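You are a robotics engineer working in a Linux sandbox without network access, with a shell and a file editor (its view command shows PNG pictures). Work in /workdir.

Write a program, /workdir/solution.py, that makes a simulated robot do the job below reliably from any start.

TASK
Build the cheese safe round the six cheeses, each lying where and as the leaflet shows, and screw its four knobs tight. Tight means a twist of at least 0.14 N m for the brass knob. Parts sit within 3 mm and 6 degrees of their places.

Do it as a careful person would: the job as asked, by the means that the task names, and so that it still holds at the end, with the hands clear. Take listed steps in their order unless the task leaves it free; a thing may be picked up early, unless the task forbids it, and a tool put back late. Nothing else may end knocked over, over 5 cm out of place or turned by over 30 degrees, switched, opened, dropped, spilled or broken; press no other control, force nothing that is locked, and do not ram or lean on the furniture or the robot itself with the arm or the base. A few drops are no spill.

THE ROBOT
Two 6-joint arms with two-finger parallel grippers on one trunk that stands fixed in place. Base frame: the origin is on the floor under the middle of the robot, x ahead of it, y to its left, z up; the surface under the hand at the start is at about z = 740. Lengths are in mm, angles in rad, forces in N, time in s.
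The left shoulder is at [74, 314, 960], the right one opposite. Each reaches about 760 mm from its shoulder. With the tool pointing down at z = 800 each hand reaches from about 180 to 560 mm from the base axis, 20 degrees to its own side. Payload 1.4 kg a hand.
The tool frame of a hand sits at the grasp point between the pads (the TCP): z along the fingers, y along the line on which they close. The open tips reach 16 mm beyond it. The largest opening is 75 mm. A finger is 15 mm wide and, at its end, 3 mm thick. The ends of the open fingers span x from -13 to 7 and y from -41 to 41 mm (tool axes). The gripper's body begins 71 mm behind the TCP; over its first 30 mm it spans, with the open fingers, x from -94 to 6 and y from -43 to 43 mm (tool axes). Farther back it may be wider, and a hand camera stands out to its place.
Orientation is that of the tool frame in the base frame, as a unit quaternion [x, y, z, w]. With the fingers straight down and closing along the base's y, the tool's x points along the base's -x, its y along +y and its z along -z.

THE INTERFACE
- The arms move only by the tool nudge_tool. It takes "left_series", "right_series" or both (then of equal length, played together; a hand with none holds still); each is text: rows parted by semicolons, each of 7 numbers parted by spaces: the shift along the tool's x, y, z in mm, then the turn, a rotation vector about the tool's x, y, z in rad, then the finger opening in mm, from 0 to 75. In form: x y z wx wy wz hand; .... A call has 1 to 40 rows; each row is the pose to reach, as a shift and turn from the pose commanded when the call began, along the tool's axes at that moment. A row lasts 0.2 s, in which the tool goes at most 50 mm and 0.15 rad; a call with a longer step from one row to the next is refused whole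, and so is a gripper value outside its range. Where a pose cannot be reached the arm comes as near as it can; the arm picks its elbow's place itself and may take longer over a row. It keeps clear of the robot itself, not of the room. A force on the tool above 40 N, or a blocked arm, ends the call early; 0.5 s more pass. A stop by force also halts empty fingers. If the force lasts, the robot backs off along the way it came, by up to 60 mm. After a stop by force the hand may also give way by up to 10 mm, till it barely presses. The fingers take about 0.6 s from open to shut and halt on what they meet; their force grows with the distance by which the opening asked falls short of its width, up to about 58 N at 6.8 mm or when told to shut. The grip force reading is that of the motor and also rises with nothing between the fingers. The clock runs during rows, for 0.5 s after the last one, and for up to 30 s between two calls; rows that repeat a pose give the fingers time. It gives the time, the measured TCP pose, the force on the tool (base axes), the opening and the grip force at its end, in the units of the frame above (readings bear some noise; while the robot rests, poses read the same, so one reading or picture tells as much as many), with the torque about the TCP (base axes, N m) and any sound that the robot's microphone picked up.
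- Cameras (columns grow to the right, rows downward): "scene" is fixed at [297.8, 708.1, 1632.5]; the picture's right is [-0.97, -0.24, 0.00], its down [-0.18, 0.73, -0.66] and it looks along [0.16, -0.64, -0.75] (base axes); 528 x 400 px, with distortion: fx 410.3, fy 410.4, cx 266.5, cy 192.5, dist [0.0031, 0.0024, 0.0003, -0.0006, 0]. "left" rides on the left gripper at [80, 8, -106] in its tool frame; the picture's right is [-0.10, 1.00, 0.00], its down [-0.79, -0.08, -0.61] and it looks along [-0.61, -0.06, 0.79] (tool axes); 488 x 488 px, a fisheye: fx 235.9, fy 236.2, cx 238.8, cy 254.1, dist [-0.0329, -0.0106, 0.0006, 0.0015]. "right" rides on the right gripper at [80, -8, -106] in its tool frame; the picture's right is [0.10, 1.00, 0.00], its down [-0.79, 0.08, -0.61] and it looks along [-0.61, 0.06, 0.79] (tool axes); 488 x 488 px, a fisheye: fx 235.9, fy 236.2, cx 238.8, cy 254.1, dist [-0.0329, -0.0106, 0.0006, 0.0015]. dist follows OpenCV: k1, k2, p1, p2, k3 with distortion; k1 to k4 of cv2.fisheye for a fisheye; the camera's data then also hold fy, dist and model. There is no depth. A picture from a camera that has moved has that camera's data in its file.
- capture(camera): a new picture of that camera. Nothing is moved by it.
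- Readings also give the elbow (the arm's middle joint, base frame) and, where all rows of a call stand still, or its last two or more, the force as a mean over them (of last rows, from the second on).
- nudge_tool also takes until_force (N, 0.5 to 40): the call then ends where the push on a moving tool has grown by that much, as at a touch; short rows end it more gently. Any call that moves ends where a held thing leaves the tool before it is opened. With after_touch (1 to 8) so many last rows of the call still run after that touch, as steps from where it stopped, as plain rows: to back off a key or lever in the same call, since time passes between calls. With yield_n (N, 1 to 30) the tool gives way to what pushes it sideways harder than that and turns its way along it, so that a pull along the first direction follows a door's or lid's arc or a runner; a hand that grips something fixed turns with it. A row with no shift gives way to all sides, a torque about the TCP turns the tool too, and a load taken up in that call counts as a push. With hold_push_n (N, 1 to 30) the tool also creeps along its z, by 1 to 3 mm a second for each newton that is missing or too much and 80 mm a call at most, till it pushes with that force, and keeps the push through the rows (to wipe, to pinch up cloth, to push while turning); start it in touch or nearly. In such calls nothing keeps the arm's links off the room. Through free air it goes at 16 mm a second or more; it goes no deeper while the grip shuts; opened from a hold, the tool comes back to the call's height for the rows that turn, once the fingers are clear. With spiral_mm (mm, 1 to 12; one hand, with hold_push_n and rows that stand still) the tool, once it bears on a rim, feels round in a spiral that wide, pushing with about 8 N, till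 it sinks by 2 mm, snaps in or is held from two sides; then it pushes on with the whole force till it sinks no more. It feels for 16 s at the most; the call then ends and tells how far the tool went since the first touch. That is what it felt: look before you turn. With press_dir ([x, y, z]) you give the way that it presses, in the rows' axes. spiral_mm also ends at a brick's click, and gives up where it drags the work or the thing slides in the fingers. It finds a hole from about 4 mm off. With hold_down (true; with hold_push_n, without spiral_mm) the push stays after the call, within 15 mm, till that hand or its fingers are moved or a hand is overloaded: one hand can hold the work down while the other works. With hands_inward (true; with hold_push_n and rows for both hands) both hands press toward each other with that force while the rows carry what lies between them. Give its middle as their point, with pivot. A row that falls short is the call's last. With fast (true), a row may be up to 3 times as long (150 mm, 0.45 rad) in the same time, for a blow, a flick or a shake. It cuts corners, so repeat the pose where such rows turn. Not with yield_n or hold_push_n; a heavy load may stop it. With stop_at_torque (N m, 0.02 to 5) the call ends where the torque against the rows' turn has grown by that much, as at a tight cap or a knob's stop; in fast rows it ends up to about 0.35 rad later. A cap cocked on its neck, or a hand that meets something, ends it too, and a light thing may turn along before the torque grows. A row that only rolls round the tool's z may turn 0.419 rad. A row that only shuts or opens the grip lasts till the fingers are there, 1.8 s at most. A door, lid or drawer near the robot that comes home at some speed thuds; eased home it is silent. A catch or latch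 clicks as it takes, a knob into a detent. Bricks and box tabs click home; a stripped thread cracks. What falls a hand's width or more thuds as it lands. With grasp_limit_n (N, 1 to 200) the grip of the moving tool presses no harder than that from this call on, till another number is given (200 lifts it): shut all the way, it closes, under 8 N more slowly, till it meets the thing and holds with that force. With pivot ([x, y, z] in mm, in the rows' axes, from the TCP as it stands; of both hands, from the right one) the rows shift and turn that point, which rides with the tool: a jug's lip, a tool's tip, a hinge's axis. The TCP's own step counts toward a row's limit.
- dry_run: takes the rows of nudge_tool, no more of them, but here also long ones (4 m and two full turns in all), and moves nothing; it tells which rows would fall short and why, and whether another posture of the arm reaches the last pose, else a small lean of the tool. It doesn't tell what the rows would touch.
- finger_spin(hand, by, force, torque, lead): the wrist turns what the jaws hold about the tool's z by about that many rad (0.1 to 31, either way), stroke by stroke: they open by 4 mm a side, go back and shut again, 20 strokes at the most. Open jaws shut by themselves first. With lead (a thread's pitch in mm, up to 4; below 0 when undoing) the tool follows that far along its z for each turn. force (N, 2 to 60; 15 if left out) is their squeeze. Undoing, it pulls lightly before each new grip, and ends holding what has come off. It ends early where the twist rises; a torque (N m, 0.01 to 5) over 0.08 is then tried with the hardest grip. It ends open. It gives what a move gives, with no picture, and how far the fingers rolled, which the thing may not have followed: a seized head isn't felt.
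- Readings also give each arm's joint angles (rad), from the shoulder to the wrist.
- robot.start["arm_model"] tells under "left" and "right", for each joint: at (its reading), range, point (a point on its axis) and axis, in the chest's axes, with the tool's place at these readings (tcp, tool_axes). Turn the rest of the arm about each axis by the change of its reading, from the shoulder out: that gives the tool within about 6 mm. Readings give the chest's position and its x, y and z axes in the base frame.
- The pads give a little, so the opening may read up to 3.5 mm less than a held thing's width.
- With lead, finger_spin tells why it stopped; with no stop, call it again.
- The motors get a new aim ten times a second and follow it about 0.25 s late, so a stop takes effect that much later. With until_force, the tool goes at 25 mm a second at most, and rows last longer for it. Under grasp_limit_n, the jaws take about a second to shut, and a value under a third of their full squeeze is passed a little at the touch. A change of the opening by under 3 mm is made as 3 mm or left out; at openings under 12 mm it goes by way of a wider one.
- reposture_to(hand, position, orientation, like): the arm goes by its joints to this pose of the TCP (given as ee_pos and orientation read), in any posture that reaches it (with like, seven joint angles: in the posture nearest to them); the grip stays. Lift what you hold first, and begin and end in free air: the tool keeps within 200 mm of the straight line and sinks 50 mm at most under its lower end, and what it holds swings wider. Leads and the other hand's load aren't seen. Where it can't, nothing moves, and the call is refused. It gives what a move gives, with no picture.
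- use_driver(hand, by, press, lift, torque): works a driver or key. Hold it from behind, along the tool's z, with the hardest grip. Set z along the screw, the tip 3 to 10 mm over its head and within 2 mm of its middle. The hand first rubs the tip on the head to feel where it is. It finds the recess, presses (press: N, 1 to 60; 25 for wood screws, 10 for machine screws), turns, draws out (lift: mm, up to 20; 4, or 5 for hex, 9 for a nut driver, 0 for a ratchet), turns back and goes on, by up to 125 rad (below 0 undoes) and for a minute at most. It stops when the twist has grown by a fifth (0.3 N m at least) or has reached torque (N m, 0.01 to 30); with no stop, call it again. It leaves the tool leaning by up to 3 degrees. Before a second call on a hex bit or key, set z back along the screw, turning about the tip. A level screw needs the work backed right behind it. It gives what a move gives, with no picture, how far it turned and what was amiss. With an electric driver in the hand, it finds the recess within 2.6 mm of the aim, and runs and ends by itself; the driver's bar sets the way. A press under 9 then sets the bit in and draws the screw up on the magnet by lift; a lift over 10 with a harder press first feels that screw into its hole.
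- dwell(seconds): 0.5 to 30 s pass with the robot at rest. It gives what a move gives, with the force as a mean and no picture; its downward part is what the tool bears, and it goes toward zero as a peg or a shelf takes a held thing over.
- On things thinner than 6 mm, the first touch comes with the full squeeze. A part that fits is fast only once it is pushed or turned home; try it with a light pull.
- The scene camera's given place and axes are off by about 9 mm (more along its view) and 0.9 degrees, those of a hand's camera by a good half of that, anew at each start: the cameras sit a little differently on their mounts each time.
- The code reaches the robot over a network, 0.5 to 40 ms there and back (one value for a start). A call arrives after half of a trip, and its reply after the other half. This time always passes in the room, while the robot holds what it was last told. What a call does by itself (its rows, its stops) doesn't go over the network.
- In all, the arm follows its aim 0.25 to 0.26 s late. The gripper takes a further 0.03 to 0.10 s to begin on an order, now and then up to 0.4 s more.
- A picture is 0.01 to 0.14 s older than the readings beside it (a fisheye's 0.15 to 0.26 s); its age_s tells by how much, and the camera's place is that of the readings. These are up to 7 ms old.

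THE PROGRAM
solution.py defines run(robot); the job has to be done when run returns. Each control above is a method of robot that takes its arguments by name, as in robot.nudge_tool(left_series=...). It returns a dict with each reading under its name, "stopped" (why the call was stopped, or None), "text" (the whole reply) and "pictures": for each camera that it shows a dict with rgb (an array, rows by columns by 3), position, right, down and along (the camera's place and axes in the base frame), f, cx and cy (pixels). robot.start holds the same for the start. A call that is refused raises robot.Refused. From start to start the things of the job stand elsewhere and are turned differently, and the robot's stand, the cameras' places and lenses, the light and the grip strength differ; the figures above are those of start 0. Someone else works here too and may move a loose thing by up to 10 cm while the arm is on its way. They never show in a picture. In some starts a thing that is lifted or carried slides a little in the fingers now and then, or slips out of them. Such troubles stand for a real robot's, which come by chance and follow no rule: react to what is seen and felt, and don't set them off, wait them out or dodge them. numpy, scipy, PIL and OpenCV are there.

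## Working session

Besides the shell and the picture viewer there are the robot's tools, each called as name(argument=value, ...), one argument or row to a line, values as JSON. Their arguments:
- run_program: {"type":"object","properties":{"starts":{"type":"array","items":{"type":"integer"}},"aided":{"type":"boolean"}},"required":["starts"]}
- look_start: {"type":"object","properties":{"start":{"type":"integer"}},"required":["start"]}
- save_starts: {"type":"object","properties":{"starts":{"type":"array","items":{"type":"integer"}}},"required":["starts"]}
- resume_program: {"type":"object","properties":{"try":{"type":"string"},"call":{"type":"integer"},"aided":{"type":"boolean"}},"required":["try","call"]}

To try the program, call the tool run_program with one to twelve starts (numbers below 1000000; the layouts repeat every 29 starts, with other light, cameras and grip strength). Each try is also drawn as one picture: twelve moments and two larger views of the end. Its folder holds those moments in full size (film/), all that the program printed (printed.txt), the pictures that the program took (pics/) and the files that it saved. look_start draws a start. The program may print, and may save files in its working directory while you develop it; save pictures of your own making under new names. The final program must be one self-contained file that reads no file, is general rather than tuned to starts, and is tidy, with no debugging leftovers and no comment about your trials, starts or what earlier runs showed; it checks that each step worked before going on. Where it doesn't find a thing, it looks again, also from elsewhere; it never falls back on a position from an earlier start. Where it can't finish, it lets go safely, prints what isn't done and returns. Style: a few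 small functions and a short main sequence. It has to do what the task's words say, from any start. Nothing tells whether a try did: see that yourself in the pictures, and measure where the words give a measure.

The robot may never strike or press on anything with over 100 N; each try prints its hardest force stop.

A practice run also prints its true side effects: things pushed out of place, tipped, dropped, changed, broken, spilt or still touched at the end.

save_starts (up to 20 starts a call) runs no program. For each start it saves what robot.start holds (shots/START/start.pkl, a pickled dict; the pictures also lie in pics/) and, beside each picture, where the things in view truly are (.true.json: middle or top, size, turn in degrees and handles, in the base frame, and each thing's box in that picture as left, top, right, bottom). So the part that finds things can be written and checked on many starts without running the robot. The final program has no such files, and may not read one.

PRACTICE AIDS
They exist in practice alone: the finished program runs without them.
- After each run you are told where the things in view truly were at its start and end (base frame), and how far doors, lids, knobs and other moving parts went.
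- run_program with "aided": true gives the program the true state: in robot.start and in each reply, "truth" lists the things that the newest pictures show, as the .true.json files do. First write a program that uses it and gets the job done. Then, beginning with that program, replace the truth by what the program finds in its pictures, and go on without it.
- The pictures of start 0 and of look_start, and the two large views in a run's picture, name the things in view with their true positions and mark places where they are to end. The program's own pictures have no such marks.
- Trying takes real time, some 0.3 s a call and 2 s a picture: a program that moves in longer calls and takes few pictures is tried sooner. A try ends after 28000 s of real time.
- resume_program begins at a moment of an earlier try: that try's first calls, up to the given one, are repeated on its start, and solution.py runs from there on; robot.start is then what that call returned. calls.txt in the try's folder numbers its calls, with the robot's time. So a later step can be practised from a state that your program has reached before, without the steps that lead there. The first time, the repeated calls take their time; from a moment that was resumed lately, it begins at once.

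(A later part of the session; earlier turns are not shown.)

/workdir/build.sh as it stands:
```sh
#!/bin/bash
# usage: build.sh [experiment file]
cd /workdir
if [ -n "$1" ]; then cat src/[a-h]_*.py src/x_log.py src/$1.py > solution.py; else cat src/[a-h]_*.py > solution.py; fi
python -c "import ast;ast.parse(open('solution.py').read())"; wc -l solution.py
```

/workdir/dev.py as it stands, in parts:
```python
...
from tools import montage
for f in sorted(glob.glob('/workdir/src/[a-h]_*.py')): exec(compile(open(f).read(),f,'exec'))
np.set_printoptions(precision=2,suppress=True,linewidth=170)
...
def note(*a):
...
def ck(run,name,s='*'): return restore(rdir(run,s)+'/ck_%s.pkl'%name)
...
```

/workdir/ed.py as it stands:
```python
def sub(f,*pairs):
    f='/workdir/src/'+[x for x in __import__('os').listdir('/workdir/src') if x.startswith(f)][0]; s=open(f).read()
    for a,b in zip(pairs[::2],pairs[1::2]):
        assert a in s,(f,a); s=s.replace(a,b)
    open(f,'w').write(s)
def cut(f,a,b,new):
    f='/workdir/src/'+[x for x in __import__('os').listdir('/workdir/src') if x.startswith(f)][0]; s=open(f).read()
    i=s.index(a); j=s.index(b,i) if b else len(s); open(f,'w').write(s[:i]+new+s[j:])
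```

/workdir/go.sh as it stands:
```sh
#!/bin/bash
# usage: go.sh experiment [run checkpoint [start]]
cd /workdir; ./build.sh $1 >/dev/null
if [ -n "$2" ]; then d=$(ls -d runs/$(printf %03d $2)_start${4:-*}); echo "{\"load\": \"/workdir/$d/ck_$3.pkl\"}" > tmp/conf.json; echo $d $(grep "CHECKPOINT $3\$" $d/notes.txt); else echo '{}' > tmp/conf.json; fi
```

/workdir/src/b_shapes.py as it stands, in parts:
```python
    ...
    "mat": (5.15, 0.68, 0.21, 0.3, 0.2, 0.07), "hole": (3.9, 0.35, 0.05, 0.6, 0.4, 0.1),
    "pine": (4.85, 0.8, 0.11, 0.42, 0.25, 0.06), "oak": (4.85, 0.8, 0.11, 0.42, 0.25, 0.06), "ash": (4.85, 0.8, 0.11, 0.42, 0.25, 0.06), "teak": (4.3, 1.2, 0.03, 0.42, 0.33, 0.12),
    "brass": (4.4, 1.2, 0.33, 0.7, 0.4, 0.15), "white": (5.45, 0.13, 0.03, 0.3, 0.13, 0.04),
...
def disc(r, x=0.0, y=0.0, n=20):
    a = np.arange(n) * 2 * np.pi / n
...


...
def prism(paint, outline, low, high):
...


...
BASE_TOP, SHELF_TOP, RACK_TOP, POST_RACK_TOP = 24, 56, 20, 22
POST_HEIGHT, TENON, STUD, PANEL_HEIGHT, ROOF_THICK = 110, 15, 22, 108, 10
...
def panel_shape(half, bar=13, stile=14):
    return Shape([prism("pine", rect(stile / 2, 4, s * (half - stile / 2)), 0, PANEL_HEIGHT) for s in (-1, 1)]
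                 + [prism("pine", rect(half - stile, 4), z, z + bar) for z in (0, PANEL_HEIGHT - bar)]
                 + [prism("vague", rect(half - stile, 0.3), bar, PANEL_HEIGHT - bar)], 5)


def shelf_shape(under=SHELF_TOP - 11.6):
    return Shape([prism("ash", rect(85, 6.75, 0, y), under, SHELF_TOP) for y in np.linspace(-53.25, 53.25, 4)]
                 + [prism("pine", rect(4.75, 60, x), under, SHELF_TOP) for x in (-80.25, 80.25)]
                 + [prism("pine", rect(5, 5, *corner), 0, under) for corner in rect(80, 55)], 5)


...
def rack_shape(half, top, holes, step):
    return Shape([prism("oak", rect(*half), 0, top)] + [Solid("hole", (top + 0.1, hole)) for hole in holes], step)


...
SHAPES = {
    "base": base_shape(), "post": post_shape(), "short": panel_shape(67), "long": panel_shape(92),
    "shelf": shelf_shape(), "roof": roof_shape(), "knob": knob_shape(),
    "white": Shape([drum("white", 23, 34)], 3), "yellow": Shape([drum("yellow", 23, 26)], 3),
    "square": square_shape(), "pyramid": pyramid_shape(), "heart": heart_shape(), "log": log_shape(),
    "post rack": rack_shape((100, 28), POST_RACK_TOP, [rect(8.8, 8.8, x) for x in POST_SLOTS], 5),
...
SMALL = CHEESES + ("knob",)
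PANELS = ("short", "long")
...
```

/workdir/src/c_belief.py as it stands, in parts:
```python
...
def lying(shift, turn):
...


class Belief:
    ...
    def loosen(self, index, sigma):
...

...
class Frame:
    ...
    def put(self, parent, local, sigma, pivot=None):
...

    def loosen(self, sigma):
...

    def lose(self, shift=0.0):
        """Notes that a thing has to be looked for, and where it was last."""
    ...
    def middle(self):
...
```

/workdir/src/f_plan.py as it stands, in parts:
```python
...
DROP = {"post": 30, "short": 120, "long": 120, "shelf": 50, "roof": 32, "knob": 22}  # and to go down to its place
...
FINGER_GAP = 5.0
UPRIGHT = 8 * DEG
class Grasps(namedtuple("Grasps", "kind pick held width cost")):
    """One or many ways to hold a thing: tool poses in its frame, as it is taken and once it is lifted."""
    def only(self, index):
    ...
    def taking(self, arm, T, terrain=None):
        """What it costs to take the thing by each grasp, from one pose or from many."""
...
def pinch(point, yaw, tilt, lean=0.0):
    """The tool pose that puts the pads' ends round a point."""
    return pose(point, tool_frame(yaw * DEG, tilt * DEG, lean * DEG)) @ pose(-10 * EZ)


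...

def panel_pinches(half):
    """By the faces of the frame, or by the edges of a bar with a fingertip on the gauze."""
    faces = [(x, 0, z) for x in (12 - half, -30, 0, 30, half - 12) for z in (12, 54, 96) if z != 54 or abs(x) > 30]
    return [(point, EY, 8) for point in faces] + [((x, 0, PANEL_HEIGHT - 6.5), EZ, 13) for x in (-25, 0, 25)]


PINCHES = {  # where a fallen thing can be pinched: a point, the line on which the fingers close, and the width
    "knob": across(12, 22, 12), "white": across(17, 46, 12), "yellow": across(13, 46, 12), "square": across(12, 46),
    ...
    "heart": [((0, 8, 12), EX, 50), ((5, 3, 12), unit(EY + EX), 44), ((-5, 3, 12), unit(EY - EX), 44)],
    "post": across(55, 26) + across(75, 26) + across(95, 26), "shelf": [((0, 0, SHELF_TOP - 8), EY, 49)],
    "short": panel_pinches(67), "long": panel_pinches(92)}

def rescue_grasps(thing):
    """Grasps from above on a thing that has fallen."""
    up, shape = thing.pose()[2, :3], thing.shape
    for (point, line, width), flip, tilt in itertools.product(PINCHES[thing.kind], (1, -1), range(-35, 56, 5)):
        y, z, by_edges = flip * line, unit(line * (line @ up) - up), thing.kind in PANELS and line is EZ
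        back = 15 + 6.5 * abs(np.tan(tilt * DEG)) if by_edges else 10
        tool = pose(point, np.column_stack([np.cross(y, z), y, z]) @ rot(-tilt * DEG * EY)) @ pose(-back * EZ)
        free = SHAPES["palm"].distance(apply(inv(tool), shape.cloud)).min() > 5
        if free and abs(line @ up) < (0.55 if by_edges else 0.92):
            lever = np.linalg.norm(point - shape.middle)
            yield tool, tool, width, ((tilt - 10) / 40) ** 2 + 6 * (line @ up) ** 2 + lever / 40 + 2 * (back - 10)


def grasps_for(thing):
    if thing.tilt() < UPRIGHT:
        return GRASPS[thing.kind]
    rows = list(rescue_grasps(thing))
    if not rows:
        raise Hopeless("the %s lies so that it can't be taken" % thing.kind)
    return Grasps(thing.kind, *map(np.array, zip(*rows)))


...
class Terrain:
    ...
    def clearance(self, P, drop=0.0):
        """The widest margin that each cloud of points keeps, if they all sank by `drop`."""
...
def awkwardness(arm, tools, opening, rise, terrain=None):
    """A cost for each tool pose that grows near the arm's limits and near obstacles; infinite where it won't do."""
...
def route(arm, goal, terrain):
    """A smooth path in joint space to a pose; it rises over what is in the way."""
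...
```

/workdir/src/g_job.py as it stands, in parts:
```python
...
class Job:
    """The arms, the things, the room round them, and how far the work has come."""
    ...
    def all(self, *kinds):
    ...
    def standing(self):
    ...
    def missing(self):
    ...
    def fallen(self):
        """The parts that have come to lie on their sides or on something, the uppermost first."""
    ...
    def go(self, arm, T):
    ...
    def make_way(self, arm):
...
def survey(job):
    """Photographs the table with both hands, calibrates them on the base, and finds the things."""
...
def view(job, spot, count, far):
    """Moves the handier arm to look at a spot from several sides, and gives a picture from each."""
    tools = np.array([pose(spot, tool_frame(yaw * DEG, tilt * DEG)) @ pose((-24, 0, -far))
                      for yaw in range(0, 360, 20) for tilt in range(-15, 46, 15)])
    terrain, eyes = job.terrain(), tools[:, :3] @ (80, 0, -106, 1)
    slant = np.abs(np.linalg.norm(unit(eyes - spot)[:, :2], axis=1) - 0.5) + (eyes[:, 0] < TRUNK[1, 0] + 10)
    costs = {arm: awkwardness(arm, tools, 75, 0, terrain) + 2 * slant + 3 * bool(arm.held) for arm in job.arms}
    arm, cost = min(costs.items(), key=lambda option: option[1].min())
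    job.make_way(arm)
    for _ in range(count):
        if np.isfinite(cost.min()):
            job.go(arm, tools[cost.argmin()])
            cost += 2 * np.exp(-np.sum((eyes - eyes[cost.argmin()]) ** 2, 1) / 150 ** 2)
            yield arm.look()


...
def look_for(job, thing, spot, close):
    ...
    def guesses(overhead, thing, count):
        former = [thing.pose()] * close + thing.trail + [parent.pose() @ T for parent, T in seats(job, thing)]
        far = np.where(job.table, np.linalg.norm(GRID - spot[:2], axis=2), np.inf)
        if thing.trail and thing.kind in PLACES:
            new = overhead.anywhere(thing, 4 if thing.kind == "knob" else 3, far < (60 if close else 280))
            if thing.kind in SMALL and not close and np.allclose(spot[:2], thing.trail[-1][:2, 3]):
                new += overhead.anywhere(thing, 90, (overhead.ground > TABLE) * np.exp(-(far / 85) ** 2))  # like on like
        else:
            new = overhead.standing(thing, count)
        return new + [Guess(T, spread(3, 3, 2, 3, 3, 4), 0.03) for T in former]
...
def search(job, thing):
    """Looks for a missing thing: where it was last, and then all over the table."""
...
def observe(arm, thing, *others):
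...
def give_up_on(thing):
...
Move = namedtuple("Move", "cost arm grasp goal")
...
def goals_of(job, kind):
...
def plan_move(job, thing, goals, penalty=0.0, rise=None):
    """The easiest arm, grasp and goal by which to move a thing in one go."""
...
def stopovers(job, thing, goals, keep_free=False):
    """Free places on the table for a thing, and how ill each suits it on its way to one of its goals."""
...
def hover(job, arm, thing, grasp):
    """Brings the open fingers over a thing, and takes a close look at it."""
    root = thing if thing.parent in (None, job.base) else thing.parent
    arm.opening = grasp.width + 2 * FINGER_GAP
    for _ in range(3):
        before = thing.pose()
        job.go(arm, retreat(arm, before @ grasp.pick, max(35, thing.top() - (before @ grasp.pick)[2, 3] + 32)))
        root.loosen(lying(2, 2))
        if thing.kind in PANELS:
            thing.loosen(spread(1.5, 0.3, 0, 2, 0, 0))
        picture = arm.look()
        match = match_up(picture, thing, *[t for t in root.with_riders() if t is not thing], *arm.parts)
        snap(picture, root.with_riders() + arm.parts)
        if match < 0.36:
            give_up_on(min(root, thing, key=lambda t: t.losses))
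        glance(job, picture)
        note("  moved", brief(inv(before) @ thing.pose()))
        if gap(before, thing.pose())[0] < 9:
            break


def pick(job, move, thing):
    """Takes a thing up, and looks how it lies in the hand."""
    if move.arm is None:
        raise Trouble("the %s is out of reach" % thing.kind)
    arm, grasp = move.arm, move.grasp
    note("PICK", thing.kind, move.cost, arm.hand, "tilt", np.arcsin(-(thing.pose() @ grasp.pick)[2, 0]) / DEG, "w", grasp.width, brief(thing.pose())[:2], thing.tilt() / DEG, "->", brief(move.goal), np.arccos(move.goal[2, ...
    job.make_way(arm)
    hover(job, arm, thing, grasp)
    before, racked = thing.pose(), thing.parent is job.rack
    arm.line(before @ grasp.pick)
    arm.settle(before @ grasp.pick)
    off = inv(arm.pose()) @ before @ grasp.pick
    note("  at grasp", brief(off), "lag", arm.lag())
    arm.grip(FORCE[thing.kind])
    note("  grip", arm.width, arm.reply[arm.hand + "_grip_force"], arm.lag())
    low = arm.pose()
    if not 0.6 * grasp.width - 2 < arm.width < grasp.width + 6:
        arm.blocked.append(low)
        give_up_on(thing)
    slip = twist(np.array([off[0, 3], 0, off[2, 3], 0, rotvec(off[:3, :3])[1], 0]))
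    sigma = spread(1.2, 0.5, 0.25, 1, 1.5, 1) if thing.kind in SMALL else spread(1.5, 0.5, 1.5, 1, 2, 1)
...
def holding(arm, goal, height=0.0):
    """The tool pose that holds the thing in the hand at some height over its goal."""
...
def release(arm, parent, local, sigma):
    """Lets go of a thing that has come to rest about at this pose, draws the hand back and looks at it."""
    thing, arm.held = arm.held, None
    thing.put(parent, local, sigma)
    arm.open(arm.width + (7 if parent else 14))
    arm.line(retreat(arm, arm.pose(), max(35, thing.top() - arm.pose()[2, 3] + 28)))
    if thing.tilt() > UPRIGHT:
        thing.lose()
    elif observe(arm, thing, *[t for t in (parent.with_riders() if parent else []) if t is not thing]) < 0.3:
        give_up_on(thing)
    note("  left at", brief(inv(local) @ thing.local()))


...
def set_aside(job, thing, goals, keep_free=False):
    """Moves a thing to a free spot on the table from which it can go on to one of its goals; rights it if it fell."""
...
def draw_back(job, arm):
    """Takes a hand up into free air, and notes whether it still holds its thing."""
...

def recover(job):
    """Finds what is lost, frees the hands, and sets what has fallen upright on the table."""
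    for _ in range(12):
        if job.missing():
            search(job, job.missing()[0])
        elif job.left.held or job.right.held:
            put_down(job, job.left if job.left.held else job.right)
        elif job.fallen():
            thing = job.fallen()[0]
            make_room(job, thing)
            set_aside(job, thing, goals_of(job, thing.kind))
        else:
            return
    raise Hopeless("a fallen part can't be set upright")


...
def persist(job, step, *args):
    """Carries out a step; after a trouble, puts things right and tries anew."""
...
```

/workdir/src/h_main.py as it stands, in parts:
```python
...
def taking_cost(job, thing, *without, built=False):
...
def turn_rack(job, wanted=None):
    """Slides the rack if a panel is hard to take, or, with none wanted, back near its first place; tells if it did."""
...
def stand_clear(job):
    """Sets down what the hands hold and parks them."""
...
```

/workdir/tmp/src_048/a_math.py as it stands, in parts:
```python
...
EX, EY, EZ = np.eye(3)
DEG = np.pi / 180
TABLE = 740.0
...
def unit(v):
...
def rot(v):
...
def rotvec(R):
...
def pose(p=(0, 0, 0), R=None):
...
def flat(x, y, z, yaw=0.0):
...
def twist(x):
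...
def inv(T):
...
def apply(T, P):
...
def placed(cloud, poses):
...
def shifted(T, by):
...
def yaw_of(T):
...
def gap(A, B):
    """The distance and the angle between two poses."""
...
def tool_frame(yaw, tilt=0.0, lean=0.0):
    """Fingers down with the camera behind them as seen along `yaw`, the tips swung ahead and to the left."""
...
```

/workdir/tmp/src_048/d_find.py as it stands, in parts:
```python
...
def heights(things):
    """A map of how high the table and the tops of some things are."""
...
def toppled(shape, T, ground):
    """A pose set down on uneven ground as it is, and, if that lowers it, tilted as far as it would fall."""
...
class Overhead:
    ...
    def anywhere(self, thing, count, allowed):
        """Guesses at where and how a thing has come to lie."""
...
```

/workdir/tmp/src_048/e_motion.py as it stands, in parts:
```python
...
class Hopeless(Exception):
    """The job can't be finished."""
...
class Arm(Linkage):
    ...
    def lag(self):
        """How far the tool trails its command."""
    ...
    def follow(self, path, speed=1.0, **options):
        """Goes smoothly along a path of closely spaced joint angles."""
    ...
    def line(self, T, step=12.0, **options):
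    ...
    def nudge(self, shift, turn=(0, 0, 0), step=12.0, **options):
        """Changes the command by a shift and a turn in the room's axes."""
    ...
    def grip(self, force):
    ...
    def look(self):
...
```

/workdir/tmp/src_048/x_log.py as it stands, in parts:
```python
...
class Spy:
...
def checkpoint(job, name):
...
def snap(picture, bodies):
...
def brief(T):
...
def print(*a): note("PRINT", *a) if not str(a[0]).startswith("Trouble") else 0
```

```bash
cd /workdir; export OMP_NUM_THREADS=1; sed -n 80,154p src/a_math.py | grep -A6 -E "def (tool_frame|in_parts)"; python - <<'E'
from ed import *
sub('b',''' "oak": (4.85, 0.8, 0.11, 0.42, 0.25, 0.06), "ash": (4.85, 0.8, 0.11, 0.42, 0.25, 0.06),''','','prism("oak", ','prism("pine", ','prism("ash", ','prism("pine", ')
cut('f','def panel_pinches(half):','PINCHES = {','''def edge_grasps(half):
    """Pinches on any edge of a fallen panel. If they lean, one finger only reaches under the edge, to raise it."""
    edges = [(pose((x, 0, PANEL_HEIGHT)), tilt) for x in np.linspace(12 - half, half - 12, 7) for tilt in (-20, 0, 20, 40)]
    edges += [(pose((-half, 0, z), rot(-90 * DEG * EY)), tilt) for z in (54, 75, 96) for tilt in (-50, -35, -20, -8)]
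    for (edge, tilt), lean, turn in itertools.product(edges, np.array([0, 20, 30, 40, 50, -20, -30, -40, -50]) * DEG, HALF_TURNS):
        side, opening = np.sign(lean), 4 + (11 + 12 * abs(np.sin(lean))) / np.cos(lean)
        held, hinge = edge @ pinch(-12 * EZ, 0, tilt), edge @ pose(-4 * side * EY, rot(-lean * EX))
        tool = hinge @ pinch((0, side * (opening / 2 - 3.5), -5), 0, tilt) if lean else held
        yield turn @ tool, held, max(opening - 2 * FINGER_GAP, 8), (tilt / 40) ** 2 + abs(edge[0, 3]) / 40 + 6 * abs(lean)


HALF_TURNS = [pose(54 * EZ, rot(np.pi * axis)) @ pose(-54 * EZ) for axis in np.eye(4, 3)]  # leave a panel as it was
EDGE_GRASPS = {kind: Grasps(kind, *map(np.array, zip(*edge_grasps(SHAPES[kind].high[0])))) for kind in PANELS}
''')
sub('f',''', "shelf": [((0, 0, SHELF_TOP - 8), EY, 49)],
    "short": panel_pinches(67), "long": panel_pinches(92)}''',''', "shelf": [((0, 0, SHELF_TOP - 8), EY, 49)]}''',
'''        y, z, by_edges = flip * line, unit(line * (line @ up) - up), thing.kind in PANELS and line is EZ
        back = 15 + 6.5 * abs(np.tan(tilt * DEG)) if by_edges else 10
''','''        y, z = flip * line, unit(line * (line @ up) - up)
''','pose(-back * EZ)','pose(-10 * EZ)','< (0.55 if by_edges else 0.92)','< 0.92',' + 2 * (back - 10)','',
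'''    rows = list(rescue_grasps(thing))
''','''    if thing.kind in PANELS:
        grasps, up = EDGE_GRASPS[thing.kind], thing.pose()[2, :3]
        pointing = grasps.pick[:, :3, 2]
        scoops = (abs(up[1]) > 0.75) & (pointing[:, 1] * up[1] < 0)
        return grasps.only((pointing @ up < -0.15) & ((grasps.width == 8) | scoops))
    rows = list(rescue_grasps(thing))
''')
sub('g','''    costs = {arm: awkwardness(arm, tools, 75, 0, terrain) + 2 * slant + 3 * bool(arm.held) for arm in job.arms}
''','''    blind = np.exp(-terrain.clearance(np.linspace(eyes, spot + 15 * EZ, 40, axis=1)[:, :33]) / 8)
    costs = {arm: awkwardness(arm, tools, 75, 0, terrain) + 2 * slant + 3 * (blind + bool(arm.held)) for arm in job.arms}
''',
'''def pick(job, move, thing):''','''def raise_edge(job, arm, panel, grasp):
    """Raises a lying panel's edge on the lower finger till it lies along the pads, and gives the pose it then has."""
    lean, turn = min(((rotvec((T @ grasp.pick @ inv(grasp.held))[:3, :3]), T) for T in HALF_TURNS), key=lambda o: o[0] @ o[0])
    hinge = pose(2 * panel.shape.middle - grasp.held[:3, 3])
    poses = np.array([panel.pose() @ turn @ hinge @ pose(R=rot(part * lean)) @ inv(hinge) for part in (1, 0.75, 0.5)])
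    raised = poses[np.argmin(awkwardness(arm, poses @ grasp.held, arm.opening, 0, job.terrain(panel)) + (4, 2, 0))]
    note("  under", brief(inv(panel.pose() @ grasp.pick) @ arm.pose()), arm.lag(), "raise", gap(raised, panel.pose() @ turn)[1] / DEG, "of", np.linalg.norm(lean) / DEG)
    snap(arm.look(), [panel])
    arm.line(raised @ grasp.held, 4)
    panel.put(None, raised, np.zeros(6))
    snap(arm.look(), [panel])
    return raised


def pick(job, move, thing):''',
'''    off = inv(arm.pose()) @ before @ grasp.pick
''','''    if thing.kind in PANELS and grasp.width > 8:
        before, grasp = raise_edge(job, arm, thing, grasp), grasp._replace(pick=grasp.held, width=8)
    off = inv(arm.pose()) @ before @ grasp.pick
''',
'''    if thing.tilt() > UPRIGHT:
        most =''','''    if thing.tilt() > UPRIGHT and thing.kind not in PANELS:
        most =''',
'''def recover(job):''','''def plan_drag(job, panel):
    """The arm, the tool pose and the shift by which a lying panel comes to jut out over an edge that it lies on."""
    def level(shift):
        return apply(toppled(panel.shape, shifted(start, shift), ground)[-1], panel.shape.middle)[2]
    start, terrain, best = panel.pose(), job.terrain(panel), Move(np.inf, None, None, None)
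    ground, grasps = heights([t for t in job.standing() if t is not panel]), grasps_for(panel)
    tools = np.array([pose(panel.middle() + 4 * EZ, tool_frame(yaw * DEG, tilt * DEG)) @ pose((-6, 0, -16))
                      for yaw in range(0, 360, 15) for tilt in range(0, 46, 9)])
    for shift in np.vstack([disc(far, n=12) for far in (15, 30, 45, 60, 80)]) @ np.eye(2, 3):
        way = placed(panel.shape.cloud, np.array([shifted(start, t * shift) for t in (0.4, 0.7, 1)]))
        if terrain.clearance(way, -4).min() and abs(level(shift + 15 * unit(shift)) - level(0)) < 3:
            take = min(grasps.taking(arm, shifted(start, shift), terrain).min() for arm in job.arms)
            for arm in job.arms:
                cost = sum(awkwardness(arm, T, 30, 30, terrain) for T in (tools, shifted(tools, shift)))
                cost += take + np.linalg.norm(shift) / 40
                best = min(best, Move(cost.min(), arm, tools[cost.argmin()], shift), key=lambda move: move.cost)
    return best


def touch_down(job, arm, thing, tool):
    """Brings the fingertips down on or beside a lying thing, after a close look at it."""
    before = thing.pose()
    job.make_way(arm)
    job.go(arm, shifted(tool, 35 * EZ))
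    thing.loosen(lying(2, 2))
    if observe(arm, thing) < 0.36:
        give_up_on(thing)
    arm.line(shifted(thing.pose() @ inv(before) @ tool, 3 * EZ), 7)
    free = arm.lag()[2]
    for _ in range(7):
        if arm.lag()[2] > free - 3:
            arm.nudge(-1.5 * EZ)
            note("  touch", (arm.pose() - thing.pose() @ inv(before) @ tool)[:3, 3], arm.lag(), arm.reply[arm.hand + "_wrist_force"])


def drag(job, panel):
    """Draws a lying panel along under the fingertips, till a finger can get under it."""
    _, arm, tool, shift = plan_drag(job, panel)
    if arm is None:
        raise Hopeless("a panel lies so that it can't be taken")
    note("DRAG", arm.hand, shift, _)
    arm.opening = 30.0
    touch_down(job, arm, panel, tool)
    before = arm.pose()
    arm.nudge(shift + 5 * unit(shift), step=5)
    note("  dragged", (arm.pose() - before)[:3, 3], arm.lag(), arm.reply[arm.hand + "_wrist_force"])
    panel.put(None, shifted(panel.pose(), (arm.pose() - before)[:3, 3] * (1, 1, 0)), lying(4, 4), pose(panel.middle()))
    arm.line(shifted(arm.pose(), 40 * EZ))
    if observe(arm, panel) < 0.45:
        panel.lose()


def recover(job):''',
'''            set_aside(job, thing, goals_of(job, thing.kind))
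        else:
            return
''','''            if thing.kind in PANELS and taking_cost(job, thing) > 12:
                drag(job, thing)
            else:
                set_aside(job, thing, goals_of(job, thing.kind))
        else:
            return
''',
'''            if thing.kind in SMALL and not close and np.allclose(spot[:2], thing.trail[-1][:2, 3]):
                new += overhead.anywhere(thing, 90, (overhead.ground > TABLE) * np.exp(-(far / 85) ** 2))  # like on like
''','''            if not close and np.allclose(spot[:2], thing.trail[-1][:2, 3]):  # it may lie on something of its own colour
                count, reach = (90, 85) if thing.kind in SMALL else (20, 200)
                new += overhead.anywhere(thing, count, (overhead.ground > TABLE) * np.exp(-(far / reach) ** 2))
''')
E
cat > src/x5.py <<'E'
def true_of(kind):
    T = Spy.robot.last.get("truth") or []
    T = T["things"] if isinstance(T, dict) else T
    return [(np.round(t["centre"]), t["foot_top_z"], t["yaw"]) for t in T if kind in t["name"]]
def experiment(robot, job):
    job = Job(robot); survey(job); checkpoint(job, "survey")
    job.site = flat(400, 0, TABLE, yaw_of(job.base.pose())); job.rack_home = job.rack.pose()
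    rng = np.random.default_rng(int(abs(job.base.pose()[1, 3]) * 100))
    def drop(job):
        things = sorted([t for t in job.all(*PANELS) if t.parent is job.rack], key=lambda t: t.pose()[0, 3])
        thing = things[0]
        if turn_rack(job, thing): recover(job)
        goals = np.array([flat(rng.uniform(330, 480), rng.uniform(-50, 120), 890, rng.uniform(0, 6.3)) for _ in range(40)])
        move = plan_move(job, thing, goals, 1.0 * np.arange(40), 10)
        arm = pick(job, move, thing); path = route(arm, holding(arm, move.goal), job.terrain())
        k = int(rng.uniform(6, 22)); arm.follow(path[:k])
        arm.opening = arm.width + 12; arm.follow(path[k - 1:k + 3]); arm.grip(20); note("EXP DROP", thing.kind, k, brief(thing.pose())); draw_back(job, arm)
        checkpoint(job, "drop#")
        return thing
    for n in range(4):
        try:
            thing = persist(job, drop)
            try: search(job, thing)
            finally: job.left.look(); note("EXP TRUE", true_of(thing.kind), thing.middle().round())
            checkpoint(job, "found#")
            persist(job, lambda job: 0); note("EXP OK")
        except (Hopeless, Trouble) as trouble:
            note("EXP NOT DONE", trouble); checkpoint(job, "failed#")
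            if job.missing() or any(arm.held for arm in job.arms): return
            for t in job.fallen(): t.kind = "stuck"
            for arm in job.arms: draw_back(job, arm)
    stand_clear(job)
SPOTS = SPOTS[5:6]
E
cat > tmp/t1.py <<'E'
import sys; sys.path.insert(0,'/workdir')
from dev import *
job=ck(48,'look711',24); t=job.missing()[0]
t.put(None,twist(np.r_[466.2,204.7,764.5,np.array([54.7,88.8,90.4])*DEG]),lying(1,1))
job2=ck(48,'look695',16); t2=job2.missing()[0]
t2.put(None,flat(538,282,764,yaw_of(job2.rack.pose()))@pose(R=rot(np.pi/2*EX))@pose(-54*EZ),lying(1,1))
for job,t in ((job,t),(job2,t2)):
    t0=time.time(); print(len(grasps_for(t).cost),taking_cost(job,t),time.time()-t0)
    m=plan_drag(job,t); print(m.cost,m.goal,time.time()-t0)
    if m.arm: t.put(None,shifted(t.pose(),m.goal),lying(1,1))
    stops,cost=stopovers(job,t,goals_of(job,t.kind)); m=plan_move(job,t,stops,cost,30); print(m.cost,time.time()-t0)
    if m.arm: print(m.arm.hand,m.grasp.width,(t.pose()@m.grasp.pick)[:3],m.grasp.held[:3],brief(m.goal))
E
python tmp/t1.py
```

```text
def in_parts(function, poses):
    """Applies a function to many poses a few at a time, to spare memory."""
    return np.concatenate([function(part) for part in np.array_split(poses, len(poses) // 60 + 1)])


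# ---------------------------------------------------------------- arm kinematics

--
def tool_frame(yaw, tilt=0.0, lean=0.0):
    """Fingers down with the camera behind them as seen along `yaw`, the tips swung ahead and to the left."""
    return rot(yaw * EZ) @ rot(-tilt * EY) @ rot(lean * EX) @ DOWN


640 7.786943189653499 0.11190009117126465
8.15679518737846 [13.29  7.67  0.  ] 2.189720630645752
10.530689409431155 4.180927038192749
left 18.42867575678242 [[  0.07   0.57   0.82 472.18]
 [  0.92   0.29  -0.28 236.38]
 [ -0.39   0.77  -0.5  770.99]] [[ -0.77   0.     0.64 -24.76]
 [  0.     1.     0.     0.  ]
 [ -0.64   0.    -0.77 103.66]] [ 384. -214.  740.   -0.   -0.  -90.]
640 inf 0.09659600257873535
6.606621575802391 [-30.69   0.     0.  ] 4.091639280319214
9.805704794050131 6.248316049575806
left 18.42867575678242 [[ -0.5    0.56   0.66 463.14]
 [  0.87   0.32   0.38 256.62]
 [  0.     0.77  -0.64 771.42]] [[ -1.   0.   0.   0.]
 [  0.   1.   0.   0.]
 [  0.   0.  -1. 106.]] [405. 500. 740.   0.   0. -30.]
```

```bash
cd /workdir; ./go.sh x5
```

```text
(no output)
```

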